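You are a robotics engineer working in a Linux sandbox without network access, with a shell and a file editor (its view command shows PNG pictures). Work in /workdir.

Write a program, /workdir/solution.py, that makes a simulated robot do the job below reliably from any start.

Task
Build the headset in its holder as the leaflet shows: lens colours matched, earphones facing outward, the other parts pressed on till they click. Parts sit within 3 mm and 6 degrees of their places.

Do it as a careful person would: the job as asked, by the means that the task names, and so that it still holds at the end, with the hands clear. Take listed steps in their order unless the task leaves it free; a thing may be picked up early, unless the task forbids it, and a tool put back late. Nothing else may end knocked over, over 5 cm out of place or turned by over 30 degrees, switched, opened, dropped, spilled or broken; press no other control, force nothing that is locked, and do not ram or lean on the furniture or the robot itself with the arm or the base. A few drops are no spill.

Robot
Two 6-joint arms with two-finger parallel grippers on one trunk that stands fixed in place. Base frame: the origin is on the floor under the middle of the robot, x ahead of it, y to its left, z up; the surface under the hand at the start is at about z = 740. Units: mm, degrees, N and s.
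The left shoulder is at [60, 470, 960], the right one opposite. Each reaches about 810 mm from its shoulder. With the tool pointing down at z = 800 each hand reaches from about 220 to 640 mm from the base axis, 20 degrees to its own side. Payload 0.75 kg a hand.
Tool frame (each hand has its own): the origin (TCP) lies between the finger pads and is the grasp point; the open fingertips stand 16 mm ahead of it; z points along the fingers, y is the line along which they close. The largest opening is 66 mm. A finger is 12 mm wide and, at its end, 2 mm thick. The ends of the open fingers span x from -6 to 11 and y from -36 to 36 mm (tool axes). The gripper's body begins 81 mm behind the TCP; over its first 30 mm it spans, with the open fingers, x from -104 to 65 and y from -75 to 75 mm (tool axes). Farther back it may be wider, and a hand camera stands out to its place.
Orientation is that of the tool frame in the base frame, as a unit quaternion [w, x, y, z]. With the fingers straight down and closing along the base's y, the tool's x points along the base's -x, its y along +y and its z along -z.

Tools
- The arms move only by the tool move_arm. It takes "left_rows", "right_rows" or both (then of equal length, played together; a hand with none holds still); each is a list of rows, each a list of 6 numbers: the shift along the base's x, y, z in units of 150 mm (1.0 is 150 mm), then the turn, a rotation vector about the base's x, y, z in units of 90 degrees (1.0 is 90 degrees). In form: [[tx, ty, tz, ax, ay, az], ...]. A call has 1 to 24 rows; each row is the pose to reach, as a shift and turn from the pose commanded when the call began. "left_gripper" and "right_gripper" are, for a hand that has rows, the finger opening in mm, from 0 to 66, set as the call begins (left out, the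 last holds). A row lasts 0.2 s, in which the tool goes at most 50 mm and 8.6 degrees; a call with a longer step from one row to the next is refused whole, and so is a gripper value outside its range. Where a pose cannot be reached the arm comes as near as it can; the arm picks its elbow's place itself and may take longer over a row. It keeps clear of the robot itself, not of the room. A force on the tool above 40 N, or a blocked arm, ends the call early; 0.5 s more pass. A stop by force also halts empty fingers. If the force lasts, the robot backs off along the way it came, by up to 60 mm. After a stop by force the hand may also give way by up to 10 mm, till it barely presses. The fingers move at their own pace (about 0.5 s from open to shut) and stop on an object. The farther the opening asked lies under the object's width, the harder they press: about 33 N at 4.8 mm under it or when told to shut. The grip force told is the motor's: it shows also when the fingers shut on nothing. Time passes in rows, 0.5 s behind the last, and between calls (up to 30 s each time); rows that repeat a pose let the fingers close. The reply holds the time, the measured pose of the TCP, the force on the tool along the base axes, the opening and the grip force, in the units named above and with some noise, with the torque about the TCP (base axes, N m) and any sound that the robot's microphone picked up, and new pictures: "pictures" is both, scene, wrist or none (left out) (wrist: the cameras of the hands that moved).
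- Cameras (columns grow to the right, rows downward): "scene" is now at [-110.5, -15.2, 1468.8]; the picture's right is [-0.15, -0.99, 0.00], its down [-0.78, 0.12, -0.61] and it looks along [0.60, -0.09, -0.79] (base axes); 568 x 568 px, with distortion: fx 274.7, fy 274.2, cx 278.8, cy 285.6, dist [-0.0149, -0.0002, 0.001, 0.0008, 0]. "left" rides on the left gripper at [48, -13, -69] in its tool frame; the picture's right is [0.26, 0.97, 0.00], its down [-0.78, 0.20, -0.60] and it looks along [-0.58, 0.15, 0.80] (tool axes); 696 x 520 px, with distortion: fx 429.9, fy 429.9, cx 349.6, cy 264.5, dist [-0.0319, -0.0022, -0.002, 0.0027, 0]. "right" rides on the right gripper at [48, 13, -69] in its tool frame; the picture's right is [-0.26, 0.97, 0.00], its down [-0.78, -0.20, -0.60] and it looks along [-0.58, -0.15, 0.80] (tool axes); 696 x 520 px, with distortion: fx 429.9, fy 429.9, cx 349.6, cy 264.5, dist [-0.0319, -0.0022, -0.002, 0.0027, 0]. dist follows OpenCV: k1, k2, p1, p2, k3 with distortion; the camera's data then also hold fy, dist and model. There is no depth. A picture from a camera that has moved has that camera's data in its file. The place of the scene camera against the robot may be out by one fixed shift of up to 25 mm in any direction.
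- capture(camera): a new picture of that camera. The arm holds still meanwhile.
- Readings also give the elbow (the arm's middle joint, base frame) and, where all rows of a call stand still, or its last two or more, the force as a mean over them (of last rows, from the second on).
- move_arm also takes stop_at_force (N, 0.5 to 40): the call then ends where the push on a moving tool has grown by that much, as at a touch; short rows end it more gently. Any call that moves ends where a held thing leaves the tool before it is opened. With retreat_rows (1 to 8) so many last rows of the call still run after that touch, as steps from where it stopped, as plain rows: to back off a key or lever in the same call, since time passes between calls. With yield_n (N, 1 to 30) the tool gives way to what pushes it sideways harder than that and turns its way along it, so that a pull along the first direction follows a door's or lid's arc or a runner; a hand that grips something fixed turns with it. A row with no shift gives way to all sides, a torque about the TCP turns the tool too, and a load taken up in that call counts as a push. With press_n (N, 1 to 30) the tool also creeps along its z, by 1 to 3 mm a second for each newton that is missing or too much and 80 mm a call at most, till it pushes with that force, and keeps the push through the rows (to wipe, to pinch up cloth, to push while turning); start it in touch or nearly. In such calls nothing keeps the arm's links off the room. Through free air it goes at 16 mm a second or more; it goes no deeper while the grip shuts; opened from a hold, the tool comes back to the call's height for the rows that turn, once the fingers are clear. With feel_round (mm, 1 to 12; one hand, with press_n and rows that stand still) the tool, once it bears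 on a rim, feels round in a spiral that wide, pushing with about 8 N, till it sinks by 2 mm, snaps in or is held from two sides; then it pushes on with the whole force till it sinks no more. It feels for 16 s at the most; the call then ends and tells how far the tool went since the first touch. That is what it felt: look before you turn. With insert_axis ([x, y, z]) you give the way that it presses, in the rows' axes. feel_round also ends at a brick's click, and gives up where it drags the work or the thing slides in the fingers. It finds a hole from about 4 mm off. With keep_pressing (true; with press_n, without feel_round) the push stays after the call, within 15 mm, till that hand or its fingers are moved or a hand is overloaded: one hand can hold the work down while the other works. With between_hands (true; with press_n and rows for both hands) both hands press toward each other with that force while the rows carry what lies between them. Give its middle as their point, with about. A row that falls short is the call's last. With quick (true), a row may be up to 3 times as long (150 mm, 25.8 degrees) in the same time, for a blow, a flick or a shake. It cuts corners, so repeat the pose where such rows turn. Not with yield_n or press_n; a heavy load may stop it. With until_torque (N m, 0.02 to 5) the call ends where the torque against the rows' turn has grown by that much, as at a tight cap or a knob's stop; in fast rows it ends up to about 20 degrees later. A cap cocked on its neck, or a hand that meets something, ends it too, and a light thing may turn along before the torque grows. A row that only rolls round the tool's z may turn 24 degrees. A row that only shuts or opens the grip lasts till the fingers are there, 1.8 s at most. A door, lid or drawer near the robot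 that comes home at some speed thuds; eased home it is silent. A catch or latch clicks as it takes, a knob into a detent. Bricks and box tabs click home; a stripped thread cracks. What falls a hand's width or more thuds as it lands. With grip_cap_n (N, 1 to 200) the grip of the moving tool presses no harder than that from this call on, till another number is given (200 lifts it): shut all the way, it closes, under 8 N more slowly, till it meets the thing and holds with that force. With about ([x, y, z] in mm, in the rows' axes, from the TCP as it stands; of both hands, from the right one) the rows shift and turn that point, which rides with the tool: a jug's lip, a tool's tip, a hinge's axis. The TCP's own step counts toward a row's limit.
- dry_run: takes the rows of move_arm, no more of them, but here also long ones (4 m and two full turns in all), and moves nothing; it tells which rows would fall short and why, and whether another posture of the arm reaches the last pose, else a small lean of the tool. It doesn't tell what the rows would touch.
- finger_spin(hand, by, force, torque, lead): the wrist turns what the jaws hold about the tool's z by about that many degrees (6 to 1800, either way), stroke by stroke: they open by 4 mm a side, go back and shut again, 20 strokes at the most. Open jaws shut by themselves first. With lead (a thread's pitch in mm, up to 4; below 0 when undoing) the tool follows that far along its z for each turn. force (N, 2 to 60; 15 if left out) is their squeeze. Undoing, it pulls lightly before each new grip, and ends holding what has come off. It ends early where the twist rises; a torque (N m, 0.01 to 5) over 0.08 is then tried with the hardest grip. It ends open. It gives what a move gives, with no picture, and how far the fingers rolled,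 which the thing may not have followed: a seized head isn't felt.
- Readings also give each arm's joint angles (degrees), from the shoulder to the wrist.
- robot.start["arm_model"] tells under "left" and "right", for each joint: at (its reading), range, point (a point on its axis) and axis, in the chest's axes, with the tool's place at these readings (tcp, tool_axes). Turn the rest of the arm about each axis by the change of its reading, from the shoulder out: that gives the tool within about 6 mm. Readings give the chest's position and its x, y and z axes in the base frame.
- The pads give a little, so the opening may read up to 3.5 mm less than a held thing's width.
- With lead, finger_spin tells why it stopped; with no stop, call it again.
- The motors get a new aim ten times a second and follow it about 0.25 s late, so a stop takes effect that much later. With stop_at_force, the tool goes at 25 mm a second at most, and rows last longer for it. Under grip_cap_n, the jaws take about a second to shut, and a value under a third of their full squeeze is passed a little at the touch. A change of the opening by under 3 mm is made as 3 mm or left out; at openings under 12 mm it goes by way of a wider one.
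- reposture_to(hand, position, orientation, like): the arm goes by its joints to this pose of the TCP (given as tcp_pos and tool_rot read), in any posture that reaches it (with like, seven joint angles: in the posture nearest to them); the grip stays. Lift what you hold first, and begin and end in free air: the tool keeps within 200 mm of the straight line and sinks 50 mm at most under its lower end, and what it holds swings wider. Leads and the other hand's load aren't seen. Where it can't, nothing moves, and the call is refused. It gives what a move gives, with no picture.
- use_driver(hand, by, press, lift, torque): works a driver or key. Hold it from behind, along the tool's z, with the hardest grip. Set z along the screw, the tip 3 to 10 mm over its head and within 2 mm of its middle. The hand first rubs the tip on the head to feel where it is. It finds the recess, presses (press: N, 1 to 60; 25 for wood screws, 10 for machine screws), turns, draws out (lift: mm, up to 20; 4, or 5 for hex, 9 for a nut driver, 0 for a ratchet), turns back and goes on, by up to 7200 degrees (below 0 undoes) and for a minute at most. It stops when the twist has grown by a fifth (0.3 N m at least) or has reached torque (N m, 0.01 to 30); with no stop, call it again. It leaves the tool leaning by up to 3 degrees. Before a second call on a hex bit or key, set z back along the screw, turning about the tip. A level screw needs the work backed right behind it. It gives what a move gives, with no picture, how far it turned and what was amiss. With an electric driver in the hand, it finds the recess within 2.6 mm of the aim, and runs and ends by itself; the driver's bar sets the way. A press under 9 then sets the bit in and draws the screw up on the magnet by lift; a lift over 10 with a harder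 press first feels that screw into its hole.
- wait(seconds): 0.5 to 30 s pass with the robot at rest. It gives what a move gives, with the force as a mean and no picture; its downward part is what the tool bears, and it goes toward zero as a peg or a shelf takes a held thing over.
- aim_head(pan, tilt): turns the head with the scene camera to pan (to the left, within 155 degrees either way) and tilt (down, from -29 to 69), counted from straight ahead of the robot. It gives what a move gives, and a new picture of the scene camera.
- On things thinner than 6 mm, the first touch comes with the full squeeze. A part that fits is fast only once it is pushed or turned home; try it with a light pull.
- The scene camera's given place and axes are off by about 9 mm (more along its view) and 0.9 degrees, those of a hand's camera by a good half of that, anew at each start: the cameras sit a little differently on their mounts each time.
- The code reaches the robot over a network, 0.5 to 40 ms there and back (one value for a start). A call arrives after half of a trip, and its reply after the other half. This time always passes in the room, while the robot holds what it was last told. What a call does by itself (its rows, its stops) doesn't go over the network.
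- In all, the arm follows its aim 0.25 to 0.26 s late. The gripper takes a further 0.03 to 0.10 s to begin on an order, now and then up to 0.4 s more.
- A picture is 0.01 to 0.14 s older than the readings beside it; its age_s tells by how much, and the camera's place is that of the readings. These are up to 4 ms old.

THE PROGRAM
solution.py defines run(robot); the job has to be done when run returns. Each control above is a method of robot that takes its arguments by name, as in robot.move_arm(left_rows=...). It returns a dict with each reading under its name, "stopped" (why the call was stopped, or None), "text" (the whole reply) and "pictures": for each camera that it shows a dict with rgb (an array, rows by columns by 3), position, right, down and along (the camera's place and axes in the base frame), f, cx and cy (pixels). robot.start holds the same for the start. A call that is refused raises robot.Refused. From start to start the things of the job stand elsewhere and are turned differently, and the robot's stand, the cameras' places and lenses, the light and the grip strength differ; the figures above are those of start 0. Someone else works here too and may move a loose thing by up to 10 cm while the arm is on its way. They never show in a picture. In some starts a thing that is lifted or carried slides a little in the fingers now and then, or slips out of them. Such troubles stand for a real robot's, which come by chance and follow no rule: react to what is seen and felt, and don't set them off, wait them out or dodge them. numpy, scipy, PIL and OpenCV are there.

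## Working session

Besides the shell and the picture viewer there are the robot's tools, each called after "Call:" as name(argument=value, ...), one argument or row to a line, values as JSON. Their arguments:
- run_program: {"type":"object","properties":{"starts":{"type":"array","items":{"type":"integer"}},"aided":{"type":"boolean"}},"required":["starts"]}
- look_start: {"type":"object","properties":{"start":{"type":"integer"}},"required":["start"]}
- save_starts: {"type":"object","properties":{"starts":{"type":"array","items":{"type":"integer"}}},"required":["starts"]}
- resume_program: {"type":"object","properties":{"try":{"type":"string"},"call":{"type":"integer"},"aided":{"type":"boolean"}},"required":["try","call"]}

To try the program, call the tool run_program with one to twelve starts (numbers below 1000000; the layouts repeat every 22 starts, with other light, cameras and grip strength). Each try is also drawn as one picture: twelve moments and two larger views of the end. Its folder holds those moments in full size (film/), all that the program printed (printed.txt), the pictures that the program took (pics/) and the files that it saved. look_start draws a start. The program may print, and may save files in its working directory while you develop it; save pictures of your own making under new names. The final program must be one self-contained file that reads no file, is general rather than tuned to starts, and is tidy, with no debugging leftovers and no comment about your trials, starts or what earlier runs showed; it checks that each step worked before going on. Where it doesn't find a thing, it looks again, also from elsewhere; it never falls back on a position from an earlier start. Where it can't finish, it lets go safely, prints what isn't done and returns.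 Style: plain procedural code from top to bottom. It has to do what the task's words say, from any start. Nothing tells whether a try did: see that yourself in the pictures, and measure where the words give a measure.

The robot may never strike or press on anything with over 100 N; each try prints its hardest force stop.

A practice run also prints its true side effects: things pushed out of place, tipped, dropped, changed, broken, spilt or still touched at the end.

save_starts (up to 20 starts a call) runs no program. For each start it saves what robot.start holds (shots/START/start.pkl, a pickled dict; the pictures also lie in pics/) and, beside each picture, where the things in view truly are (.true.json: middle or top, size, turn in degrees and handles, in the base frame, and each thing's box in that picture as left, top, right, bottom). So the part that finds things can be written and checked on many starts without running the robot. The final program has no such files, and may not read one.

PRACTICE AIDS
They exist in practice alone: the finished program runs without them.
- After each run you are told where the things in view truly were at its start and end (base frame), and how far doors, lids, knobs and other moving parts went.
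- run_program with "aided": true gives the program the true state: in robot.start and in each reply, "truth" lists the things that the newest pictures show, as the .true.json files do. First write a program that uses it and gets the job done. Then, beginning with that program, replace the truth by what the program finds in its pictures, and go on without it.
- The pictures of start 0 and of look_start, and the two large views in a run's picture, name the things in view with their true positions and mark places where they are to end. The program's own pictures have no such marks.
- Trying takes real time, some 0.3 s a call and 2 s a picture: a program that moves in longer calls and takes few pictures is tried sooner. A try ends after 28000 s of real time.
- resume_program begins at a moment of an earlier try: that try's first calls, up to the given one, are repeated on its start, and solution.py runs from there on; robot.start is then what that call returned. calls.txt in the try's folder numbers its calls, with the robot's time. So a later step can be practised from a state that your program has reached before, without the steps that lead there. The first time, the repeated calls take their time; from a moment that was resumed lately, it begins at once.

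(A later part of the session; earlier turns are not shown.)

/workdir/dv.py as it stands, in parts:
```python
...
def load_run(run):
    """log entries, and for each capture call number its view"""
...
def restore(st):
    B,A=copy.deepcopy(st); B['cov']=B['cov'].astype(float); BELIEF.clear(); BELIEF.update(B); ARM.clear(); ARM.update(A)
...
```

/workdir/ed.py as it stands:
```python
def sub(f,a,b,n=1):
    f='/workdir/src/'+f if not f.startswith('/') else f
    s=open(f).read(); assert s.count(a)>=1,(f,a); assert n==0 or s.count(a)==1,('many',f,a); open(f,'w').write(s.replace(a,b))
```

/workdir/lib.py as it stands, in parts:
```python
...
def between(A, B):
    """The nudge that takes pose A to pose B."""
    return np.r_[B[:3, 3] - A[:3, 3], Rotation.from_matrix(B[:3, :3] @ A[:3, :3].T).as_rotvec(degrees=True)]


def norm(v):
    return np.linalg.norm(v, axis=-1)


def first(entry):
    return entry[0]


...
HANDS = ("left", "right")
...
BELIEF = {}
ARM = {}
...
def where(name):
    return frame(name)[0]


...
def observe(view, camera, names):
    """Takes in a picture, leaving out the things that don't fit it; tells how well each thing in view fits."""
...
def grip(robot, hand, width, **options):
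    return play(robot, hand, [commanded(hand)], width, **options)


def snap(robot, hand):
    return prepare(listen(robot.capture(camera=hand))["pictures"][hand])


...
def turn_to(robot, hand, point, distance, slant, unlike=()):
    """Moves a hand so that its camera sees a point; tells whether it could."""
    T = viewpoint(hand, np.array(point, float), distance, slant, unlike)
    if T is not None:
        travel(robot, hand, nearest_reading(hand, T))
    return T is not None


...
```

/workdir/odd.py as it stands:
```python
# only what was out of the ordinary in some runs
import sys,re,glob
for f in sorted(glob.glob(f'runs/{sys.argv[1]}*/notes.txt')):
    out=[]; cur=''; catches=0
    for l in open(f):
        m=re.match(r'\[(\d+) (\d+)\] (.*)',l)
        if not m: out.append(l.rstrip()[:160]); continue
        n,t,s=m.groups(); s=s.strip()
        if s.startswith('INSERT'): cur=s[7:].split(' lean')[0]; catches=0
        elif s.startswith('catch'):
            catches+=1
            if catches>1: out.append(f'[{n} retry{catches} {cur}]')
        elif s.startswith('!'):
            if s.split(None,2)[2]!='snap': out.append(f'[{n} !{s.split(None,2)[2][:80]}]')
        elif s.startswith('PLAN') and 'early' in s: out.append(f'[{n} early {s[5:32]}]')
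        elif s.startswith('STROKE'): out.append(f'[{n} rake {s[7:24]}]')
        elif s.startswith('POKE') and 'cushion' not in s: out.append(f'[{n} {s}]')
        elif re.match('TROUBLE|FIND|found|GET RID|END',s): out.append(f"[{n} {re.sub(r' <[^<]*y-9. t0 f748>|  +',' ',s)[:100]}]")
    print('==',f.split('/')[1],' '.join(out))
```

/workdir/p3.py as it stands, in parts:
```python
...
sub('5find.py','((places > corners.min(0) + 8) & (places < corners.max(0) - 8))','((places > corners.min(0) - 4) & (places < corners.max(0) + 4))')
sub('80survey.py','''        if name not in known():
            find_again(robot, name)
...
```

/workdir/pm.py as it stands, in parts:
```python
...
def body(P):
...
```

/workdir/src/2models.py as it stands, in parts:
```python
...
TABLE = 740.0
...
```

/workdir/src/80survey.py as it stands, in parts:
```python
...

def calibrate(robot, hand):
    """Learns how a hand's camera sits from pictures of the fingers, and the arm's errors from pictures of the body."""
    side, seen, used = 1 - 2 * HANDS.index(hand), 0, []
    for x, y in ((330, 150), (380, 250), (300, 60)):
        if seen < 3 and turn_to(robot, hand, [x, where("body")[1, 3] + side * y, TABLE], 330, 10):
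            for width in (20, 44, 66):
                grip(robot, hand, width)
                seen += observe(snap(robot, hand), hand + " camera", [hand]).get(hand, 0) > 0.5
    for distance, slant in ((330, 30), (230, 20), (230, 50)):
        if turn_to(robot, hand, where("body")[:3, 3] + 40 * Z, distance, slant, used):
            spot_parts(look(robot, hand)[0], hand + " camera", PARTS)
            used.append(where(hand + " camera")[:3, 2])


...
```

View /workdir/v/a.png

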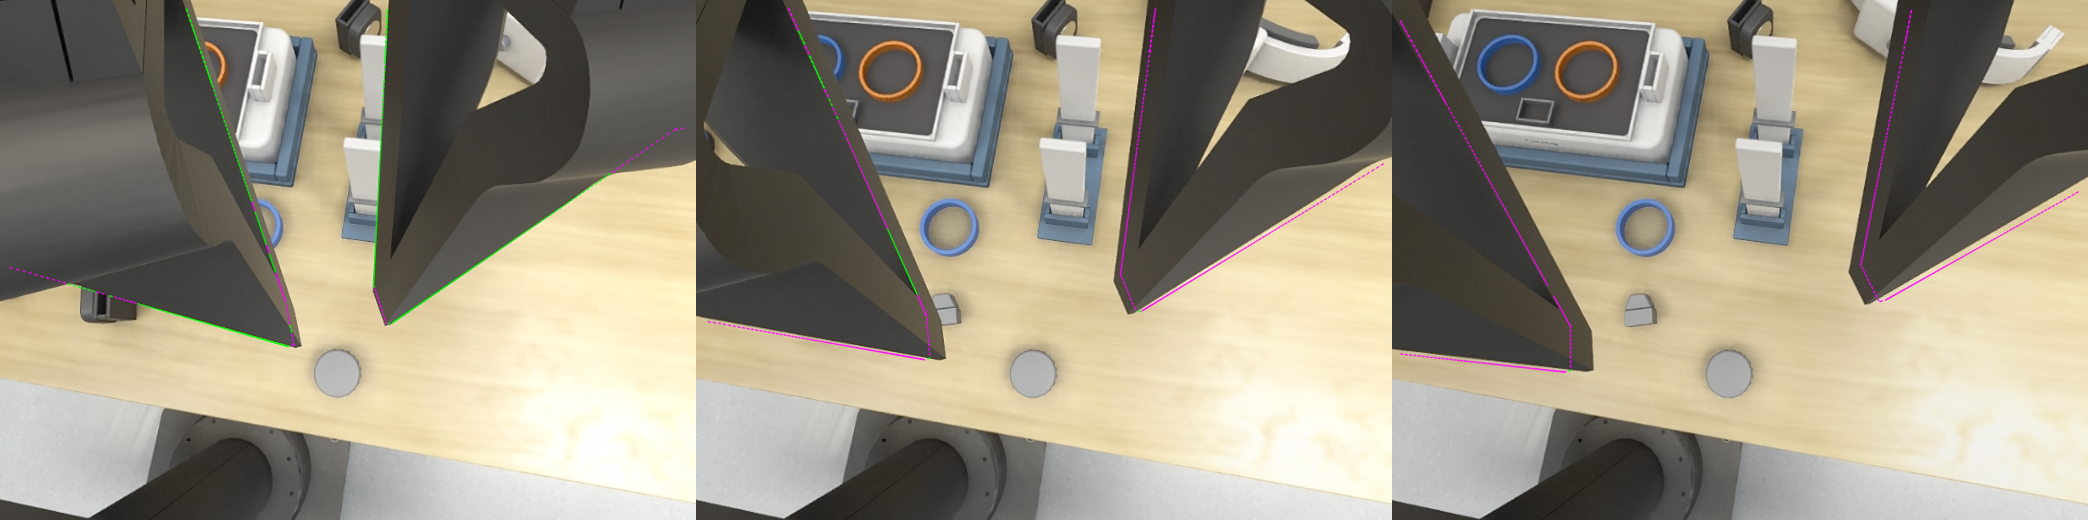

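```bash
cd /workdir && cat src/6plan.py && sed -n 1,150p src/2models.py
```

```text
# ---------------------------------------------------------------- room to move

ROOMY = 12.0
ROBOT_PLATE = shape((DARK, box(-200, 185, -620, 620, 600, 840)))
LOWEST = np.array([-100, -60, 29, -165, 14, -168])
HIGHEST = np.array([100, 68, 165, 165, 121, 168])
EASE, AT_LIMIT = np.array([10, 8, 42, 40, 18, 15]), np.array([1, 1, 2.5, 1, 1.5, 1])


def other(hand):
    return HANDS[1 - HANDS.index(hand)]


def held_by(hand):
    return next((name for name in PARTS if BELIEF["parent"].get(name) == hand), None)


def shut_hand():
    """Points on the shut hand: x, y, z, the room that each needs, and to which side it moves as the fingers open."""
    points = []
    for back in (0, 3, 7, 12, 18, 25, 33, 43, 54, 65, 78):
        low, high = max(-0.5 - 0.353 * back, -23), 9.5 + 0.205 * back + 7 * (back > 50)
        for y in {0.095 * back + 0.9, min(0.9 + 0.425 * back, 18.3 + 0.095 * back)}:
            points += [(x, side * y, 15.4 - back, 0.05 * back, side) for x in np.linspace(low, high, 3 + back // 18) for side in (1, -1)]
    points += [(x, y, z, 12, 0) for x in (-16, 3, 22) for y in np.linspace(-69, 69, 9) for z in (-86, -105)]
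    points += [(x, y, z, 17, 0) for x, z in ((54, -76), (45, -100), (-40, -112), (-65, -118), (-93, -107), (-95, -122)) for y in (-13, 13)]
    return np.array(points + [(0, 0, z, 42, 0) for z in (-135, -165, -200)])


SHUT_HAND = shut_hand()


def hand_points(width):
    return SHUT_HAND[:, :4] + np.multiply.outer(np.minimum(width, 66) / 2, np.outer(SHUT_HAND[:, 4], [0, 1, 0, 0]))


def skin(model, radius):
    """Points along a model's edges, with the room that they need."""
    points = np.vstack([np.linspace(a, b, 2 + int(norm(b - a) / 10)) for a, b, _, _ in model["edges"]])
    points = points[np.unique((points / 6).round(), axis=0, return_index=True)[1]]
    return np.c_[points, np.full(len(points), radius)]


def placed(T, points):
    """Points with radii, brought to many poses."""
    moved = points[..., :3] @ np.swapaxes(T[..., :3, :3], -1, -2) + T[..., None, :3, 3]
    return np.concatenate([moved, np.broadcast_to(points[..., 3:], moved.shape[:-1] + (1,))], -1)


def arm_points(hand, T, points):
    """The given points of the hand at many tool poses, and points along the forearm."""
    q = np.radians(angles_for(hand, pose(-SHOULDER[hand]) @ T) * MIRROR[hand] + [0, ELBOW_BEND, 0, 0, 0, 0])
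    swing, upper = q[..., 0], q[..., 1]
    elbow = SHOULDER[hand] + UPPER_ARM * np.stack([np.cos(swing) * np.sin(upper), np.sin(swing) * np.sin(upper), np.cos(upper)], -1)
    forearm = np.linspace(T[..., :3, 3] - HAND_LENGTH * T[..., :3, 2], elbow, 7, axis=-2)
    return np.concatenate([placed(T, points), np.concatenate([forearm, np.full(forearm.shape[:-1] + (1,), 42)], -1)], -2)


def clearance(points, solids, floor=TABLE):
    """The least gap that each set of points leaves to the table and to some models; no more than ROOMY."""
    flat = points.reshape(-1, 4)
    gap = np.minimum(flat[:, 2] - floor - flat[:, 3], ROOMY)
    low, high = (flat[:, :3] - flat[:, 3:] - ROOMY).T.copy(), (flat[:, :3] + flat[:, 3:] + ROOMY).T.copy()
    for model, T in solids:
        corners = apply(T, model["points"])
        near = np.flatnonzero(low[2] < corners[:, 2].max())
        for axis in (0, 1):
            near = near[(low[axis, near] < corners[:, axis].max()) & (high[axis, near] > corners[:, axis].min())]
        local = np.c_[apply(inv(T), flat[near, :3]), np.ones(len(near))]
        for solid in model["solids"] if len(near) else ():
            distance = (solid["planes"] @ local.T).max(0)
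            if solid["hole"] is not None:
                distance = np.maximum(distance, -(solid["hole"] @ local.T).max(0))
            gap[near] = np.minimum(gap[near], distance - flat[near, 3])
    return gap.reshape(points.shape[:-1]).min(-1)


def obstacles(*but):
    return [(MODELS[name], where(name)) for name in known() if name not in but] + [(ROBOT_PLATE, np.eye(4))]


def strain(hand, T):
    """How awkward some tool poses are for an arm; infinite where it can't take them."""
    q = reading_for(hand, T)
    margin = np.minimum(q - LOWEST, HIGHEST - q)
    return np.where((margin > 0).all(-1), np.maximum(1 - margin / EASE, 0) ** 2 @ AT_LIMIT, np.inf)


def nearest_reading(hand, T):
    """Joint angles for a tool pose; beyond the arm's limits, the fingertips keep their place and the tool leans."""
    q, weights = reading_for(hand, T), np.array([1, 1, 1, 0.3, 0.3, 0.3])
    free = (LOWEST - 2 < q) & (q < HIGHEST)
    for _ in range(0 if free.all() else 8):
        q = np.clip(q, LOWEST - 2, HIGHEST)
        slopes = joint_slopes(hand, q, apply(links(hand, q)[6], PAD))[:, free] * weights[:, None]
        q[free] += np.clip(np.linalg.lstsq(slopes, between(tool_at(hand, q) @ pose(PAD), T @ pose(PAD)) * weights, rcond=0.01)[0], -8, 8)
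    return np.clip(q, LOWEST - 2, HIGHEST)


# ---------------------------------------------------------------- where to look from

SIGHT = pose(rot=turn("x", 9)[:3, :3])
VIEWS = np.array([turn("z", around) @ turn("y", 180 - slant) @ turn("z", roll)
                  for around in range(0, 360, 15) for slant in range(8, 90, 9) for roll in range(0, 360, 20)])


def viewpoint(hand, point, distance, slant, unlike=()):
    """A tool pose from which the hand's camera sees a point: about so far from straight down, and not along the directions in unlike."""
    ahead = VIEWS[:, :3, 2]
    T = pose(point) @ VIEWS @ pose(-distance * Z) @ inv(SIGHT) @ inv(BELIEF["pose"][hand + " camera"])
    cost = strain(hand, T) + ((np.degrees(np.arccos(-ahead[:, 2])) - slant) / 20) ** 2 + norm(reading_for(hand, T) - ARM[hand]["q"]) / 120
    cost += sum(3 * np.maximum(np.abs(ahead @ direction) - 0.3, 0) ** 2 / 0.49 for direction in unlike)
    order = np.argsort(cost)[:np.isfinite(cost).sum()]
    solids = obstacles(held_by(hand)) + arm_solids(other(hand))
    for chosen in np.split(order, range(150, len(order), 150))[:6] if len(order) else ():
        free = clearance(arm_points(hand, T[chosen], hand_points(66) + [0, 0, 0, 22]), solids) > 5
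        line = point - ahead[chosen, None] * np.linspace(30, distance, 20)[:, None]
        blocked = clearance(np.concatenate([line, np.full(line.shape[:2] + (1,), 0.0)], -1), solids) < 8
        if free.any():
            return T[chosen[free][np.argmin((cost[chosen] + 4 * blocked)[free])]]
    return None


# ---------------------------------------------------------------- how to take a part and where to bring it

OPEN_TO_TAKE, OPEN_TO_LEAVE, HOVER = 14.0, 8.0, 55.0


def backed_off(tools, distance):
    return tools @ pose(-distance * Z)


def ease(hand, name, poses, rise):
    """How awkward each grasp of a part is in some poses that differ only in place and heading, leaving other things aside."""
    part = PARTS[name]
    points = placed(poses[0] @ part["grasps"], hand_points(part["widths"]))
    able = (points[..., 2] - points[..., 3]).min(1) > TABLE - 1
    tools = poses[:, None] @ part["grasps"][able]
    cost = np.full((len(poses), len(able)), np.inf)
    lean = np.degrees(np.arccos(np.clip(-tools[..., 2, 2], -1, 1)))
    nearby = np.maximum(strain(hand, pose(rise * Z) @ tools), strain(hand, backed_off(tools, HOVER / 2)))
    cost[:, able] = np.maximum(strain(hand, tools), nearby / 2) + np.minimum((lean / 50) ** 2, 2)
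    return cost + part["costs"] / 2


def room(hand, name, T, solids, rise=HOVER, opening=OPEN_TO_TAKE):
    """The cost of each grasp of a part in one pose, with what little room some solids leave."""
    part = PARTS[name]
    cost = ease(hand, name, T[None], rise)[0]
    tight = np.zeros(len(cost))
    for back, wider in ((0, opening), (0, 0), (15, opening), (35, opening), (HOVER, opening)):
        able = np.flatnonzero(np.isfinite(cost + tight))
        points = arm_points(hand, backed_off(T @ part["grasps"][able], back), hand_points(part["widths"][able] + wider))
        gap = clearance(points, solids, TABLE - 3)
        if wider:
            gap = np.minimum(gap, clearance(points, [(MODELS[name], T)], 0) + 3)
        tight[able] = np.maximum(tight[able], np.where(gap > 1.5, (np.maximum(7 - gap, 0) / 3.5) ** 2, np.inf))
    return cost + tight


def obstacles_by_then(name, *but):
    """What will be in the way when it is a part's turn."""
    earlier = list(PARTS)[:list(PARTS).index(name)]
    return obstacles(name, *earlier, *but) + [(MODELS[built], where("body") @ PARTS[built]["goal"]) for built in earlier]


def on_table(places, margin):
    """Whether places lie amid where the parts lay at first, or no more than some margin outside."""
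    return (places[..., :2] @ BARE["planes"][:, :2].T + BARE["planes"][:, 2]).max(-1) < margin


def behind_body(places, margin):
    """Whether places lie behind the body, as seen from the robot, or within some margin of there."""
    local = apply(inv(where("body")), places)
    return (local[..., 0] > 65 - margin) & (np.abs(local[..., 1]) < 165 + margin)


def free_poses(name, rest, solids, yaws=range(0, 360, 15)):
    """Poses on the bare table, amid where the parts lay, in which a part may be set down; and how crowded it is there."""
    places = np.stack(np.meshgrid(np.arange(290, 640, 30), np.arange(-420, 400, 30), [TABLE]), -1).reshape(-1, 3)
    places = places[on_table(places, 0) & ~behind_body(places, 30)]
    rest = pose(-middle(name, rest) * [1, 1, 0]) @ rest
    poses = np.array([pose(place) for place in places])[:, None] @ np.array([turn("z", yaw) @ rest for yaw in yaws])
    outline_points = placed(poses, MODELS[name]["points"][::1 + len(MODELS[name]["points"]) // 40] @ np.eye(3, 4))
    free = clearance(outline_points, solids, 0) > 11
    crowded = sum(clearance(np.c_[places + 8 * Z, np.full(len(places), radius)][:, None], solids, 0) < 0 for radius in (30, 50, 75))
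    return poses[free], np.broadcast_to(0.4 * crowded[:, None], free.shape)[free]


def next_move(name, early=False):
    """The first move of the easiest way to bring a part to its place, if need be with stops on the table (early: with one at least).
    Gives the way's cost, the hand, the grasp's index, and the frame and pose to leave the part in."""
    part, twins = PARTS[name], PARTS[name]["twins"]
    now, then = obstacles(name), obstacles_by_then(name)
    takes = np.array([room(hand, name, where(name), now) for hand in HANDS])
    for hand, index in (entry[1:] for entry in TRIED if entry[0] == name):
        takes[HANDS.index(hand)] += 1.5 * (np.abs(part["grasps"] - part["grasps"][index]).max((1, 2)) < 2)
    fits = 1.5 * np.array([room(hand, name, where("body") @ part["goal"], then, part["depth"] + 25, OPEN_TO_LEAVE) for hand in HANDS])
    poses, risks, costs = [part["goal"][None]], [[0]], [fits[None]]
    for rest, risk in part["rests"] if early or (takes + fits[:, twins].min(1)).min() > EASY else ():
        yaws = [0] if alike_all_round(name, rest) else range(0, 360, 15)
        some, crowded = free_poses(name, rest, now + then, yaws) if np.isfinite(risk) else ((), ())
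        if len(some):
            poses.append(some)
            risks.append(risk + crowded)
            costs.append(np.stack([ease(hand, name, some, HOVER) for hand in HANDS], 1))
    poses, risks, costs = np.concatenate(poses), np.concatenate(risks), np.concatenate(costs).astype(np.float32)
    checked = {0}
    while True:
        onward = np.r_[0, np.full(len(poses) - 1, np.inf)].astype(np.float32)
        for _ in range(3):
            holding = (costs + onward[:, None, None]).min(0)[:, twins].min(1)
            onward[1:] = risks[1:] + (costs[1:] + holding).min((1, 2))
        way, taking = [], takes
        while len(way) < 5 and (not way or way[-1][-1]):
            leaving = costs + np.r_[np.inf if early and not way else 0, onward[1:]].astype(np.float32)[:, None, None]
            total = taking[:, None] + leaving.min(0)[:, twins]
            h, k, index = np.unravel_index(total.argmin(), total.shape)
            way.append((total.min(), h, k, index, leaving[:, h, twins[k, index]].argmin()))
            taking = costs[way[-1][-1]]
        cost, h, k, index, stop = way[0]
        unchecked = {move[-1] for move in way} - checked
        if not unchecked or not np.isfinite(cost):
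            return cost, HANDS[h], index, None if stop else "body", poses[stop] @ turn("z", 360 * k / len(twins))
        for stop in unchecked:
            costs[stop] = [room(hand, name, poses[stop], now + then) for hand in HANDS]
            alike = norm(poses[:, :3, 3] - poses[stop, :3, 3]) < 10
            risks[alike] += 0.2 * (np.arange(len(poses)) != stop)[alike]
        checked |= unchecked


EASY = 6.0
BARE, TRIED = {}, []
# ---------------------------------------------------------------- the things (mm, origin under the middle)

TABLE = 740.0
WHITE, GREY, DARK, BLACK = (205, 203, 197), (112, 110, 110), (50, 48, 47), (36, 34, 33)
BLUE, ORANGE, TEAL, FINGER_BLACK = (45, 75, 135), (205, 95, 22), (55, 85, 110), (11, 11, 11)
X, Y, Z = np.eye(3)
SLOTS = {"left strap arm": -80, "right strap arm": -20}


def body_model():
    solids = [(WHITE, rounded(51, 98.1, 12, (0, 8), (0, 43.6), (0.45, 44.65), (1.5, 45.1))),
              (DARK, rounded(45.1, 73, 6.3, (0, 44), (0, 47.6))),
              (WHITE, slab(48.6, 77.2, 45.1, 52.3), slab(46.5, 74.5, 45.1, 52.3)),
              ((80, 80, 82), slab(9.1, 13.15, 47.6, 53.3, x=-34), slab(7.5, 11.5, 47.6, 53.3, x=-34))]
    for side, colour in ((1, BLUE), (-1, ORANGE)):
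        solids.append((colour, *(drum((r, 47.6), (r, 54.35), y=32 * side) + 3 * X for r in (23.9, 21.5))))
        solids.append((WHITE, slab(15.25, 6.3, 45.1, 65.1, y=87.1 * side), slab(12.5, 3.5, 45.1, 65.1, y=87.1 * side)))
    return shape(*solids)


def holder_model():
    slots = [(TEAL, slab(7.9, 16.7, 3.3, 20.9, x, -178), slab(3.5, 12.5, 3.3, 20.9, x, -178)) for x in SLOTS.values()]
    return shape((TEAL, slab(62, 109, 0, 22.2), slab(51.8, 99.1, 0, 22.2)), (TEAL, slab(62.85, 109.9, 0, 7.1)),
                 (TEAL, slab(50, 22, 0, 3.3, -50, -178)), *slots)


def barrel_model(colour):
    return shape((BLACK, drum((20.9, 0), (20.9, 20))), (colour, drum((21, 7.8), (21, 17.2))),
                 (DARK, drum((18.15, 20), (18.15, 25.3))), ((32, 37, 50), drum((14.6, 24.3), (14.6, 25.4))))


def ring_model(colour):
    return shape((colour, drum((23.07, 0), (23.07, 10.1)), drum((19.3, 0), (19.3, 10.1))))


def cushion_model(squash=np.eye(4)):
    walls = [(73.8, 5.9, 0, 40), (5.9, 45.9, -67.9, 0), (5.9, 45.9, 67.9, 0), (25.8, 5.9, -48, -40), (25.8, 5.9, 48, -40)]
    pads = [rounded(a, b, 5, (1, 24.8), (0, 27.8), (0, 32.6), (1.3, 35.5), (4.2, 36.8)) + [x, y, 0] for a, b, x, y in walls]
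    return shape(*[(BLACK, apply(squash, slab(a, b, 0, 24.8, x, y))) for a, b, x, y in walls], *[((62, 61, 62), apply(squash, pad)) for pad in pads])


def band_model():
    def arc(wide, high, half, angles):
        return np.array([(wide * np.cos(t), y, 19.8 + high * np.sin(t)) for t in np.radians(angles) for y in (-half, half)])

    whole, pad = np.linspace(0, 180, 25), np.linspace(30.5, 149.5, 9)
    return shape(*[(WHITE, slab(6.3, 15.1, 0, 20.7, x), slab(3.5, 12.5, 0, 16, x)) for x in (-87.1, 87.1)],
                 (WHITE, arc(92, 46.1, 14.75, whole), arc(84.3, 39, 14.75, whole)),
                 *[((58, 56, 56), np.vstack([arc(84.3, 39, 19.2, pad[k:k + 2]), arc(76.2, 29.7, 19.2, pad[k:k + 2])])) for k in range(8)],
                 (WHITE, rounded(39, 22.5, 4, (3.9, 58), (2, 58.5), (0.5, 60), (0, 62), (0, 73.8), (0.5, 75.8), (2, 77.3), (3.9, 77.8))), (GREY, drum((4.9, 77.8), (4.9, 85.8), sides=12)))


def finger_solids():
    wedge = np.array([(x, y, 15.4) for x in (-0.46, 9.53) for y in (-0.34, 0.93)] + [(x, y, -38.8) for x in (-19.6, 20.6) for y in (4.8, 24)])
    knuckle = [(18.8 + 9.4 * np.cos(t), -49.4 + 9.4 * np.sin(t)) for t in np.radians(np.arange(-30, 130, 15))]
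    return wedge, np.array([(x, 1.13 - 0.0954 * z + y, z) for x, z in knuckle + [(-15.8, -28), (-24, -50), (-18, -70), (8.3, -70)] for y in (0, 18.65)])


BODY, HOLDER = body_model(), holder_model()
TABLE_TOP = shape((WOOD, box(-252, 450, -600, 362, -20, -3)))
LEAFLET_LEAN = turn("y", 30)
LEAFLET = shape(((215, 212, 196), apply(LEAFLET_LEAN, box(0, 4, -210, 210, 2, 306))))
NOSE = shape((GREY, slab(10.85, 6.6, 0, 11.2)), (GREY, np.vstack([slab(10.85, 6.6, 11.2, 11.3), slab(5.55, 6.15, 23.4, 23.5)])))
STRAP = shape(((170, 168, 165), rounded(2.95, 11.9, 1.4, (0, 0), (0, 126.5), (0.4, 127.5), (1.3, 127.9))), (GREY, slab(5.8, 14.85, 46, 48.85)))
EARPHONE = shape((BLACK, slab(6.15, 15.05, 0, 35.5), slab(3.6, 12.6, 0, 35.5)),
                 (BLACK, rounded(18, 16.9, 9.35, (0, 6.15), (0, 15.5), (2, 17.5))[:, ::-1] + 17.9 * Z))
DIAL = shape((GREY, drum((16.95, 0), (16.95, 11.75), (16.75, 12.5), (16.2, 13.05), (15.45, 13.25))))
FINGER = finger_solids()
PALM = shape((FINGER_BLACK, box(-22, 28, -75, 75, -111, -72)), (FINGER_BLACK, box(28, 65, -32, 32, -111, -58)),
             (FINGER_BLACK, box(-104, -22, -23, 23, -135, -92)), (FINGER_BLACK, box(-30, 30, -30, 30, -225, -111)))
FOREARM_MODEL = shape((FINGER_BLACK, box(-30, 30, -35, 35, -300, 25)))
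PAD = np.array([4.5, 0, 12.4])


def grasps(*pinches):
    """Tool poses in a part's frame, with widths and costs, from (point, closing axis, width, cost) pinches."""
    poses, rest = [], []
    for point, axis, width, cost in pinches:
        ahead = np.cross(axis, X if abs(axis[2]) > 0.9 else Z)
        for y in (axis, -axis):
            for angle in np.arange(0, 360, 7.5):
                poses.append(pose(point, np.c_[np.cross(y, ahead), y, ahead]) @ turn("y", angle) @ pose(-PAD))
                rest.append((width, cost))
    return np.array(poses), *np.array(rest).T


def round_grasps(width, *heights):
    return grasps(*[(z * Z, turn("z", a)[:3, 0], width, cost) for z, cost in heights for a in range(0, 180, 15)])


def standing(model, T):
    """A pose turned as T, in which a model's lowest point is at height zero."""
    return pose(-(model["points"] @ T[2, :3]).min() * Z, T[:3, :3])


def part(model, goal, turns, held_by, depth, mouth, rests, press):
    """goal: its pose on the body; turns: in how many turns it fits there; depth: how far it goes in;
    mouth: the half sizes of its joint along the body's x and y, below zero where it goes over a peg;
    rests: the ways it can lie on the table, the usual one first, each with the risk of setting it down so; press: where to push it home."""
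    flat = [(turn("z", 360 * k / turns) @ held_by[0]).reshape(-1, 16) for k in range(turns)]
    return {"model": model, "goal": goal, "round": turns > 2, "twins": cKDTree(flat[0]).query(flat)[1],
            "grasps": held_by[0], "widths": held_by[1], "costs": held_by[2], "depth": depth,
            "mouth": np.array(mouth, float), "press": np.array(press, float),
            "rests": [(standing(model, rest), risk) for rest, risk in rests]}


def parts_list():
    """The parts in the leaflet's order."""
    upright, on_side, upside_down, quarter, never = np.eye(4), turn("x", 90), turn("x", 180), turn("z", 90), np.inf
    parts = {"nose guard": part(
        NOSE, pose([-34, 0, 48]) @ quarter, 2,
        grasps((13 * Z, Y, 14, 0), *[((0, y, z), X, 22, 0.5) for y in (-1.5, 1.5) for z in (8, 12)],
               *[((0, y, 12), Z, 24, 1.5) for y in (-1.5, 1.5)]),
        6, (7, 11), [(on_side, 2), (upright, 2), (turn("y", 90), never), (turn("y", 113), never)], [(0, 0, 24)])}
    colours = (("blue", BLUE, 32), ("orange", ORANGE, -32))
    for name, colour, y in colours:
        parts[f"{name} lens barrel"] = part(barrel_model(colour), pose([3, y, 48]), 24, round_grasps(42, (15, 0)),
                                            7, (21, 21), [(upright, 2), (on_side, 8), (upside_down, never)], [(0, 0, 26)])
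    for name, colour, y in colours:
        parts[f"{name} lens ring"] = part(ring_model(colour), pose([3, y, 68]), 24, round_grasps(46, (5.5, 0), (7.5, 0.2)),
                                          6, (-18.5, -18.5), [(upright, 2)], [(21, 0, 11)])
    parts["face cushion"] = part(
        cushion_model(), pose([0, 0, 48]) @ turn("z", -90), 1,
        grasps(*[((x, 40, 24), Y, 12, abs(x) / 60) for x in (-30, 0, 30)], *[((x, y, 24), X, 12, 1) for x in (-68, 68) for y in (-12, 12)],
               *[((x, -40, 24), Y, 12, 1.5) for x in (-40, 40)]),
        5, (46, 74), [(upright, 2), (upside_down, never)], [(-68, 0, 38), (68, 0, 38)])
    sides = (("left", 1), ("right", -1))
    for name, side in sides:
        parts[f"{name} strap arm"] = part(
            STRAP, pose([0, 87 * side, 48]) @ quarter, 2,
            grasps(*[(z * Z, axis, width, z / 150 + cost) for z in (70, 90) for axis, width, cost in ((X, 6, 0), (Y, 24, 0.3))]),
            18, (12, 3), [(turn("y", 92.2), 3), (turn("y", 86.3), never)], [(0, 0, 128)])
    for name, side in sides:
        parts[f"{name} earphone"] = part(
            EARPHONE, pose([0, 87 * side, 97.5]) @ turn("z", 90 * side), 1,
            grasps(((6, 0, 20), X, 24, 0), ((10, 0, 20), Y, 34, 0.3)),
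            78.5, (-12, -3), [(upright, 2), (turn("y", 90), 4), (turn("y", -90), 4), (on_side, 4), (turn("x", -90), 4)], [])
    parts["head band"] = part(
        band_model(), pose([0, 0, 160]) @ quarter, 2,
        grasps(*[((0, y, 63.5), Z, 28.5, 0) for y in (-12, 12)], (66 * Z, Y, 45, 0),
               *[((x, y, 12), X, 12.6, 4) for x in (-87, 87) for y in (-3, 3)]),
        16, (-12, -90), [(turn("x", 83), 2), (upright, 2)], [(16, 0, 78)])
    parts["strap dial"] = part(DIAL, pose([0, 0, 238]), 24, round_grasps(34, (6.5, 0), (8.5, 0.2)), 8, (-5, -5), [(upright, 2)], [(0, 0, 14)])
    return parts


PARTS = parts_list()
CLICKING = [name for name, p in PARTS.items() if len(p["press"])]
SMALL = [name for name, p in PARTS.items() if np.ptp(p["model"]["points"], axis=0).max() < 40]
MODELS = {"body": BODY, "holder": HOLDER, "leaflet": LEAFLET, **{name: p["model"] for name, p in PARTS.items()}}
```

```bash
cd /workdir && cp -r src src_v5 && python3 - <<'E'
from ed import sub
sub('80survey.py','''def calibrate(robot, hand):
    """Learns how a hand's camera sits from pictures of the fingers, and the arm's errors from pictures of the body."""
    side, seen, used = 1 - 2 * HANDS.index(hand), 0, []
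    for x, y in ((330, 150), (380, 250), (300, 60)):
        if seen < 3 and turn_to(robot, hand, [x, where("body")[1, 3] + side * y, TABLE], 330, 10):
            for width in (20, 44, 66):
                grip(robot, hand, width)
                seen += observe(snap(robot, hand), hand + " camera", [hand]).get(hand, 0) > 0.5
''','''def fingers_fit(robot, hand, enough):
    """Learns how a hand's camera sits from pictures of the fingers at three openings, if all of them fit well enough.
    One picture alone may fit a wrong pose, so each in turn is tried as the first."""
    views, tried = [], []
    for width in (20, 44, 66):
        grip(robot, hand, width)
        views.append((ARM[hand]["width"], snap(robot, hand)))
    before = copy.deepcopy(BELIEF)
    for k in (1, 2, 0):
        fits = []
        for ARM[hand]["width"], view in views[k:] + views[:k]:
            fits.append(observe(view, hand + " camera", [hand]).get(hand, 0))
        tried.append((sum(fits), min(fits), copy.deepcopy(BELIEF)))
        BELIEF.update(copy.deepcopy(before))
    _, worst, belief = max(tried, key=first)
    if worst >= enough:
        BELIEF.update(belief)
    return worst >= enough


def calibrate(robot, hand):
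    """Learns how a hand's camera sits from pictures of the fingers, and the arm's errors from pictures of the body."""
    side, used = 1 - 2 * HANDS.index(hand), []
    for x, y, enough in ((330, 150, 0.55), (380, 250, 0.5), (300, 60, 0)):
        if turn_to(robot, hand, [x, where("body")[1, 3] + side * y, TABLE], 330, 10) and fingers_fit(robot, hand, enough):
            break
''')
sub('80survey.py','''        for ARM[hand]["width"], view in views[k:] + views[:k]:
            fits.append''','''        for width, view in views[k:] + views[:k]:
            ARM[hand]["width"] = width
            fits.append''')
E
cat > t_cal2.py <<'E'
import sys,time
from dv import *
for run in sorted(glob.glob(f'runs/{sys.argv[1]}*')):
    run=run.split('/')[1]
    L,view=load_run(run)
    for hand in HANDS:
        obs=[e for e in L if e[0]=='observe' and e[3]==[hand]][:3]
        cam=hand+' camera'; res=[]; V=[view(o[1],hand) for o in obs]; t=time.time()
        for k0 in (1,2,0):
            restore(obs[0][4]); C0=BELIEF['pose'][cam].copy(); fs=[]
            for k in [0,1,2][k0:]+[0,1,2][:k0]:
                ARM.update(copy.deepcopy(obs[k][4][1]))
                fs.append(observe(V[k],cam,[hand]).get(hand,0))
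            res.append((sum(fs),min(fs),between(C0,BELIEF['pose'][cam])))
        b=max(res,key=first)
        print(run,hand[0],[round(r[1],2) for r in res],[round(float(norm((r[2]-b[2])[:3])),1) for r in res],b[2].round(1),round(time.time()-t,1))
E
(OMP_NUM_THREADS=1 python3 t_cal2.py 022 > /tmp/c22.txt &  OMP_NUM_THREADS=1 python3 t_cal2.py 023 > /tmp/c23.txt; wait); cat /tmp/c22.txt /tmp/c23.txt
```

```text
022_start66 l [0.55, 0.55, 0.63] [0.2, 0.3, 0.0] [ 4.7 -0.1 -1.4 -0.  -0.3  0.1] 0.8
022_start66 r [0.62, 0.63, 0.73] [0.3, 0.4, 0.0] [ 1.6 -2.  -1.3  0.2  0.  -0.4] 0.8
022_start67 l [0.63, 0.63, 0.68] [0.2, 0.2, 0.0] [ 7.9  0.1 -2.1 -0.4 -0.   0.4] 0.7
022_start67 r [0.63, 0.62, 0.77] [0.3, 0.4, 0.0] [-4.5  1.5 -1.7 -0.5 -0.3  0.2] 0.8
022_start69 l [0.71, 0.71, 0.69] [0.2, 0.4, 0.0] [ 4.7 -4.   3.  -0.   0.4  0.2] 0.7
022_start69 r [0.66, 0.66, 0.74] [0.1, 0.1, 0.0] [-0.9 -1.   3.2  0.   0.1  0.2] 0.8
022_start72 l [0.58, 0.6, 0.71] [0.2, 0.3, 0.0] [ 1.8 -0.6 -0.7  0.4  0.5 -0.2] 0.7
022_start72 r [0.63, 0.63, 0.75] [0.2, 0.4, 0.0] [  8.7  -1.3 -10.2   0.8   0.3   0.1] 0.8
022_start73 l [0.72, 0.71, 0.7] [0.0, 0.1, 0.5] [ 7.4 -3.7 -3.6 -0.4  0.1  0.3] 0.7
022_start73 r [0.67, 0.69, 0.73] [0.2, 0.2, 0.0] [ 9.   0.7 -5.5 -0.2  0.5 -0.1] 0.9
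022_start75 l [0.61, 0.6, 0.71] [0.2, 0.3, 0.0] [-1.1 -0.7  3.1  0.3  0.5 -0. ] 0.7
022_start75 r [0.65, 0.64, 0.75] [0.2, 0.2, 0.0] [-6.2 -4.4  8.4  0.3  0.5  0.1] 0.8
022_start78 l [0.69, 0.68, 0.72] [0.0, 0.1, 0.0] [ 1.3  6.   1.6 -0.1  0.3 -0.4] 0.7
022_start78 r [0.68, 0.69, 0.72] [0.2, 0.4, 0.0] [ 5.3 -0.4 -5.8 -0.2 -0.1  0.4] 0.8
022_start80 l [0.68, 0.67, 0.66] [0.2, 0.3, 0.0] [ 4.9 -0.5 -4.9  0.4  0.1  0.3] 0.7
022_start80 r [0.7, 0.7, 0.77] [0.1, 0.2, 0.0] [ 1.4 -0.4  2.5  0.4  0.5 -0.5] 0.8
022_start81 l [0.7, 0.7, 0.72] [0.2, 0.3, 0.0] [ 3.3 -1.6 -1.6 -0.1  0.6  0.7] 0.7
022_start81 r [0.63, 0.63, 0.73] [0.2, 0.3, 0.0] [ 2.6  0.3 -7.7 -0.4  0.1 -0. ] 0.8
022_start84 l [0.59, 0.59, 0.68] [0.1, 0.2, 0.0] [ 2.6  0.   4.3 -0.3  0.3 -0.3] 0.7
022_start84 r [0.55, 0.55, 0.67] [1.1, 1.0, 0.0] [-1.8  7.2 -0.9 -0.5 -0.3  0.2] 0.8
022_start85 l [0.62, 0.62, 0.68] [0.1, 0.1, 0.0] [ 0.4  2.7  1.1 -0.1  0.5 -0.2] 0.7
022_start85 r [0.69, 0.68, 0.76] [0.1, 0.1, 0.0] [-5.  -4.4 11.1  0.1  0.2  0.2] 0.8
022_start86 l [0.68, 0.69, 0.77] [0.1, 0.2, 0.0] [-5.4 -2.5  6.7 -0.   0.8 -0.4] 0.7
022_start86 r [0.68, 0.67, 0.79] [0.1, 0.1, 0.0] [-7.4 -2.2  7.8  0.2  1.1  0.1] 0.8
023_start101 l [0.63, 0.64, 0.68] [0.0, 0.2, 0.8] [ 4.  -3.8 -7.6  0.3 -0.3 -0.2] 0.8
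023_start101 r [0.64, 0.63, 0.22] [0.0, 0.0, 11.9] [ 5.3 -0.7 -6.9  0.1  0.2 -0. ] 0.8
023_start104 l [0.58, 0.58, 0.72] [0.2, 0.2, 0.0] [ 1.4  1.2 -3.   0.5  0.1 -0.4] 0.7
023_start104 r [0.64, 0.68, 0.66] [0.4, 0.2, 0.0] [ 3.3  3.5 -3.3 -0.2  0.3 -0.1] 0.8
023_start105 l [0.68, 0.68, 0.71] [0.2, 0.2, 0.0] [10.2  5.9 -3.5 -0.3  0.6  0.1] 0.7
023_start105 r [0.66, 0.64, 0.72] [0.1, 0.2, 0.0] [ 1.6 -3.9 -1.4 -0.6 -0.   0.3] 0.8
023_start108 l [0.66, 0.67, 0.71] [0.1, 0.2, 0.0] [-0.3  0.7  4.4 -0.5  0.2 -0.6] 0.7
023_start108 r [0.7, 0.71, 0.78] [0.1, 0.2, 0.0] [-0.   2.6 11.8 -0.3  1.  -0.6] 0.7
023_start109 l [0.55, 0.54, 0.66] [0.2, 0.2, 0.0] [-6.8 -1.   5.6 -0.2  0.2  0.4] 0.7
023_start109 r [0.59, 0.58, 0.71] [0.2, 0.2, 0.0] [ 3.7  1.7 -4.7  0.5  0.2  0.5] 0.8
023_start90 l [0.63, 0.63, 0.75] [0.3, 0.4, 0.0] [ 1.4 -2.1  1.2  0.9 -0.1 -0.3] 0.6
023_start90 r [0.63, 0.63, 0.66] [0.2, 0.3, 0.0] [ 3.4  0.1 -1.1  0.1  0.2  0.2] 0.8
023_start92 l [0.68, 0.67, 0.79] [0.2, 0.3, 0.0] [-0.7  0.6 -4.6  0.  -0.1  0. ] 0.6
023_start92 r [0.69, 0.7, 0.79] [0.2, 0.4, 0.0] [-1.  -2.3  6.4 -0.3  0.2 -0.2] 0.7
023_start93 l [0.56, 0.55, 0.68] [0.1, 0.1, 0.0] [-6.7 -0.9  5.3 -0.2  0.3  0.1] 0.8
023_start93 r [0.61, 0.69, 0.71] [0.7, 0.4, 0.0] [ 0.2  5.   3.7 -0.6  0.1 -0.6] 0.9
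023_start95 l [0.63, 0.64, 0.74] [0.1, 0.2, 0.0] [1.4 1.6 6.7 0.4 0.5 0.3] 0.7
023_start95 r [0.64, 0.63, 0.72] [0.1, 0.2, 0.0] [ 3.8 -8.2 -1.9 -0.1  0.3  0.5] 0.9
023_start96 l [0.55, 0.57, 0.73] [0.2, 0.2, 0.0] [0.2 3.  4.  0.4 0.9 0.3] 0.7
023_start96 r [0.55, 0.6, 0.72] [0.2, 0.2, 0.0] [ 0.5 -1.4  6.7  0.2  0.3 -0.2] 0.8
023_start98 l [0.54, 0.54, 0.67] [0.2, 0.4, 0.0] [-8.1 -0.4  5.5  0.2  0.4 -0.1] 0.7
023_start98 r [0.62, 0.62, 0.75] [0.2, 0.3, 0.0] [ 3.2  0.3 -2.3 -0.1  0.4 -0.1] 0.8
023_start99 l [0.62, 0.62, 0.71] [0.4, 0.4, 0.0] [-0.5 -4.5 -2.9  0.6 -0.4 -0.3] 0.7
023_start99 r [0.68, 0.68, 0.73] [0.4, 0.4, 0.0] [-0.8 -1.8 -2.2 -0.5  0.2 -0.1] 0.8
```

```bash
cd /workdir && python3 - <<'E'
from ed import sub
sub('80survey.py','((330, 150, 0.55), (380, 250, 0.5), (300, 60, 0))','((330, 150, 0.5), (380, 250, 0.5), (300, 60, 0))')
E
python3 odd.py 023 | cut -c1-900; cat ov.py; grep -n -B3 -A12 "TROUBLE" runs/023_start92/notes.txt | cut -c1-200 | head -70
```

```text
== 023_start101 [55 early left earphone 5.04 right 10] [101 !stopped in row 2 (right hand): the force on the tool passed its limit at 41 N (t] [101 TROUBLE the right arm stopped: stopped in row 2 (right hand): the force on the tool passed its limit] [105 FIND nose guard [ 320. -119. 747.] <323,-118,747 y0 t90 f740> ] [109 found [ 320. -120. 747.] <323,-118,747 y0 t90 f740>  tilt 89] [162 retry2 nose guard right] [179 !stopped in row 7 (right hand): the force on the tool passed its limit at 41 N (t] [179 TROUBLE the right arm stopped: stopped in row 7 (right hand): the force on the tool passed its limit] [184 FIND nose guard [460. -68. 800.] <464,-66,801 y90 t0 f789> ] [188 found [460. -68. 801.] <464,-66,801 y90 t0 f789>  tilt 2] [188 POKE nose guard] [499 TROUBLE the fingers missed the head band] [503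 FIND head band [ 592. -352. 760.] <600,-349,761 y-124 t83 f732> ] [507 found [ 596. -3
== 023_start104 [41 early left earphone 4.6 right 80 ] [478 END {'clicks': 10, 'pops': 0}]
== 023_start105 [102 !stopped in row 10 (left hand): the force on the tool passed its limit at 40 N (t] [102 TROUBLE the left arm stopped: stopped in row 10 (left hand): the force on the tool passed its limit ] [104 GET RID blue lens barrel] [112 FIND blue lens barrel [380. -1. 753.] <385,0,753 y49 t0 f740> ] [117 found [381. -1. 753.] <385,0,753 y49 t0 f740>  tilt 0] [246 TROUBLE the face cushion isn't where it was] [250 FIND face cushion [559. 107. 759.] <585,142,759 y12 t0 f740> ] [254 found [582. 141. 758.] <585,142,759 y12 t0 f740>  tilt 0] [501 END {'clicks': 10, 'pops': 0}]
== 023_start108 [39 rake head band (np.flo] [73 FIND head band [ 600. -309. 760.] <633,-297,761 y-69 t83 f732> ] [77 found [ 642. -294. 761.] <633,-297,761 y-69 t83 f732> tilt 82] [470 POKE head band] [514 END {'clicks': 10, 'pops': 0}]
== 023_start109 [433 END {'clicks': 10, 'pops': 0}]
== 023_start90 [446 retry2 strap dial right] [464 END {'clicks': 10, 'pops': 0}]
== 023_start92 [89 POKE nose guard] [267 TROUBLE the left strap arm isn't where it was] [271 FIND left strap arm [ 516. -142. 808.] <517,-143,808 y0 t0 f744> ] [275 found [ 516. -142. 809.] <517,-143,808 y0 t0 f744>  tilt 0] [278 TROUBLE the left strap arm isn't where it was] [282 FIND left strap arm [ 516. -142. 809.] <517,-143,808 y0 t0 f744> ] [286 found [ 516. -142. 809.] <517,-143,808 y0 t0 f744>  tilt 0] [289 TROUBLE the left strap arm isn't where it was] [293 FIND left strap arm [ 516. -142. 809.] <517,-143,808 y0 t0 f744> ] [297 found [ 516. -142. 809.] <517,-143,808 y0 t0 f744>  tilt 0] [380 TROUBLE the left earphone isn't where it was] [384 FIND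 left earphone [ 457. -202. 758.] <447,-125,758 y-143 t0 f740> ] [388 found [ 445. -123. 758.] <447,-125,758 y-143 t0 f740>  tilt 0] [593 END {'clicks': 10, 'pops': 0}]
== 023_start93 [272 retry2 left strap arm left] [454 END {'clicks': 10, 'pops': 0}]
== 023_start95 [143 TROUBLE the orange lens barrel isn't where it was] [147 FIND orange lens barrel [316. 203. 753.] <347,252,753 y-85 t0 f740> ] [153 found [347. 252. 753.] <347,252,753 y-85 t0 f740>  tilt 0] [529 END {'clicks': 10, 'pops': 0}]
== 023_start96 [465 END {'clicks': 10, 'pops': 0}]
== 023_start98 [57 FIND nose guard [352. -61. 752.] <346,-65,752 y-16 t0 f740> ] [62 found [352. -62. 752.] <346,-65,752 y-16 t0 f740>  tilt 0] [475 END {'clicks': 10, 'pops': 0}]
== 023_start99 [482 END {'clicks': 10, 'pops': 0}]
# ov.py out run:call[:refit] ... -> overlays of the belief before (or after refit) at observe calls
from dv import *
import sys
ims=[]; cache={}
for a in sys.argv[2:]:
    run,n,*opt=a.split(':'); n=int(n)
    if run not in cache: cache[run]=load_run(run)
    L,view=cache[run]
    e=[e for e in L if e[0]=='observe' and e[1]==n][0]; restore(e[4]); v=view(n,e[2])
    f=e[5]
    if BELIEF["parent"].get("face cushion") in HANDS: G=BELIEF["pose"]["face cushion"]; MODELS["face cushion"]=cushion_model(inv(G)@np.diag([1,.76,1,1])@G)
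    else: MODELS["face cushion"]=PARTS["face cushion"]["model"]
    if "d" in opt: [doubt(held_by(h),SLIP*2,PAD) for h in HANDS if held_by(h)]
    if 'f' in opt: f=fit_picture(v,e[2],e[3])
    if 'o' in opt: f=observe(v,e[2],e[3])
    im=overlay(v,e[2]) if 'raw' not in opt else np.clip(v['rgb'][...,::-1],0,255).astype(np.uint8)
    if 'g' in opt: im=(255*(im/255.)**.5).astype(np.uint8)
    cv2.putText(im,a,(5,15),0,.5,(0,255,255)); ims.append(im); print(a,{k:round(x,2) for k,x in f.items()})
while len(ims)%2 and len(ims)>1: ims.append(0*ims[0])
cv2.imwrite(sys.argv[1],np.vstack([np.hstack(ims[i:i+2]) for i in range(0,len(ims),2)]))
225-[263 441] PLAN left strap arm 11.55 right 96 None [465. -92. 748.] 
226-[263 441] TAKE left strap arm right 96 lean 89
227-[267 455] obs right camera {'face cushion': 0.73, 'head band': 0.73, 'left strap arm': 0.23}
228:[267 455] TROUBLE the left strap arm isn't where it was
229-[271 459] FIND left strap arm [ 516. -142.  808.] <517,-143,808 y0 t0 f744> <597,36,777 y-90 t0 f748>
230-[273 463] obs right camera {'holder': 0.83, 'body': 0.52, 'left strap arm': 0.76, 'right strap ar': 0.81, 'left earphone': 0.74, 'head band': 0.83, 'strap dial': 0.81}
231-[275 467] obs right camera {'holder': 0.76, 'face cushion': 0.47, 'right strap ar': 0.64, 'left strap arm': 0.72, 'body': 0.68, 'left earphone': 0.83, 'right earphone': 0.84, 'blue lens ring': 0.7
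232-[275 467]  found [ 516. -142.  809.] <517,-143,808 y0 t0 f744> <597,36,777 y-90 t0 f748> tilt 0
233-[275 467] MARK build left strap arm
234-[275 467] PLAN left strap arm 11.94 right 288 None [465. -92. 748.] 
235-[275 467] TAKE left strap arm right 288 lean 89
236-[278 478] obs right camera {'left strap arm': 0.07}
237:[278 478] TROUBLE the left strap arm isn't where it was
238-[282 482] FIND left strap arm [ 516. -142.  809.] <517,-143,808 y0 t0 f744> <597,36,777 y-90 t0 f748>
239-[284 486] obs right camera {'holder': 0.81, 'body': 0.52, 'left strap arm': 0.77, 'right strap ar': 0.8, 'head band': 0.83, 'strap dial': 0.78, 'left earphone': 0.04}
240-[286 490] obs right camera {'holder': 0.77, 'face cushion': 0.47, 'right strap ar': 0.65, 'left strap arm': 0.71, 'body': 0.67, 'right earphone': 0.84, 'blue lens ring': 0.81, 'orange lens ri': 0.
241-[286 490]  found [ 516. -142.  809.] <517,-143,808 y0 t0 f744> <597,36,777 y-90 t0 f748> tilt 0
242-[286 490] MARK build left strap arm
243-[286 490] PLAN left strap arm 11.97 right 98 None [465. -92. 748.] 
244-[286 490] TAKE left strap arm right 98 lean 74
245-[289 500] obs right camera {'face cushion': 0.57, 'head band': 0.62, 'body': 0.45, 'left strap arm': 0.25}
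246:[289 500] TROUBLE the left strap arm isn't where it was
247-[293 504] FIND left strap arm [ 516. -142.  809.] <517,-143,808 y0 t0 f744> <597,36,777 y-90 t0 f748>
248-[295 508] obs right camera {'holder': 0.82, 'body': 0.54, 'left strap arm': 0.79, 'head band': 0.82, 'right strap ar': 0.8, 'strap dial': 0.8, 'left earphone': 0.02}
249-[297 511] obs right camera {'holder': 0.77, 'face cushion': 0.49, 'right strap ar': 0.65, 'left strap arm': 0.73, 'body': 0.68, 'right earphone': 0.84, 'blue lens ring': 0.77, 'orange lens ri': 0.
250-[297 511]  found [ 516. -142.  809.] <517,-143,808 y0 t0 f744> <597,36,777 y-90 t0 f748> tilt 0
251-[297 511] MARK build left strap arm
252-[297 511] PLAN left strap arm 12.16 right 189 None [472. -47. 748.] 
253-[297 511] TAKE left strap arm right 189 lean 67
254-[300 526] obs right camera {'holder': 0.8, 'body': 0.65, 'left strap arm': 0.8, 'orange lens ri': 0.85, 'strap dial': 0.78, 'face cushion': 0.3}
255-[302 528] obs right camera {'holder': 0.8, 'body': 0.61, 'left strap arm': 0.8, 'strap dial': 0.75, 'face cushion': 0.28}
256-[309 535] obs right camera {'left strap arm': 0.8, 'body': 0.66, 'face cushion': 0.43, 'holder': 0.73, 'orange lens ri': 0.84, 'head band': 0.43}
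257-[309 535]  grip 0.8 22.7 [ 515. -142.  846.] <517,-144,845 y0 t0 f781> <597,36,777 y-90 t0 f748>
258-[312 542] obs right camera {'left strap arm': 0.84, 'head band': 0.68, 'holder': 0.82, 'right strap ar': 0.58, 'body': 0.75, 'right earphone': 0.79, 'strap dial': 0.83, 'left earphone': 0.0}
--
318-[378 645] PLAN left earphone 4.55 right 12 None [405. -61. 740.] 
319-[378 645] TAKE left earphone right 12 lean 0
320-[380 648] obs right camera {'holder': 0.76, 'left earphone': 0.04}
321:[380 648] TROUBLE the left earphone isn't where it was
322-[384 652] FIND left earphone [ 457. -202.  758.] <447,-125,758 y-143 t0 f740> <597,34,777 y-91 t0 f748>
323-[386 654] obs right camera {'holder': 0.81, 'head band': 0.51, 'strap dial': 0.76, 'body': 0.59, 'right earphone': 0.85, 'left earphone': 0.02}
324-[388 658] obs right camera {'holder': 0.84, 'left earphone': 0.82, 'head band': 0.81}
325-[388 658]  found [ 445. -123.  758.] <447,-125,758 y-143 t0 f740> <597,34,777 y-91 t0 f748> tilt 0
326-[388 658] MARK build left earphone
327-[388 658] PLAN left earphone 4.58 right 84 None [407. -65. 740.] 
328-[388 658] TAKE left earphone right 84 lean 0
329-[391 668] obs right camera {'left earphone': 0.62, 'holder': 0.77}
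330-[393 670] obs right camera {'left earphone': 0.58, 'holder': 0.8}
331-[401 677] obs right camera {'left earphone': 0.64, 'holder': 0.79}
332-[401 677]  grip 0.64 22.7 [ 444. -124.  800.] <446,-125,800 y-143 t0 f782> <597,34,777 y-91 t0 f748>
333-[404 684] obs right camera {'left earphone': 0.56, 'right earphone': 0.79}
```

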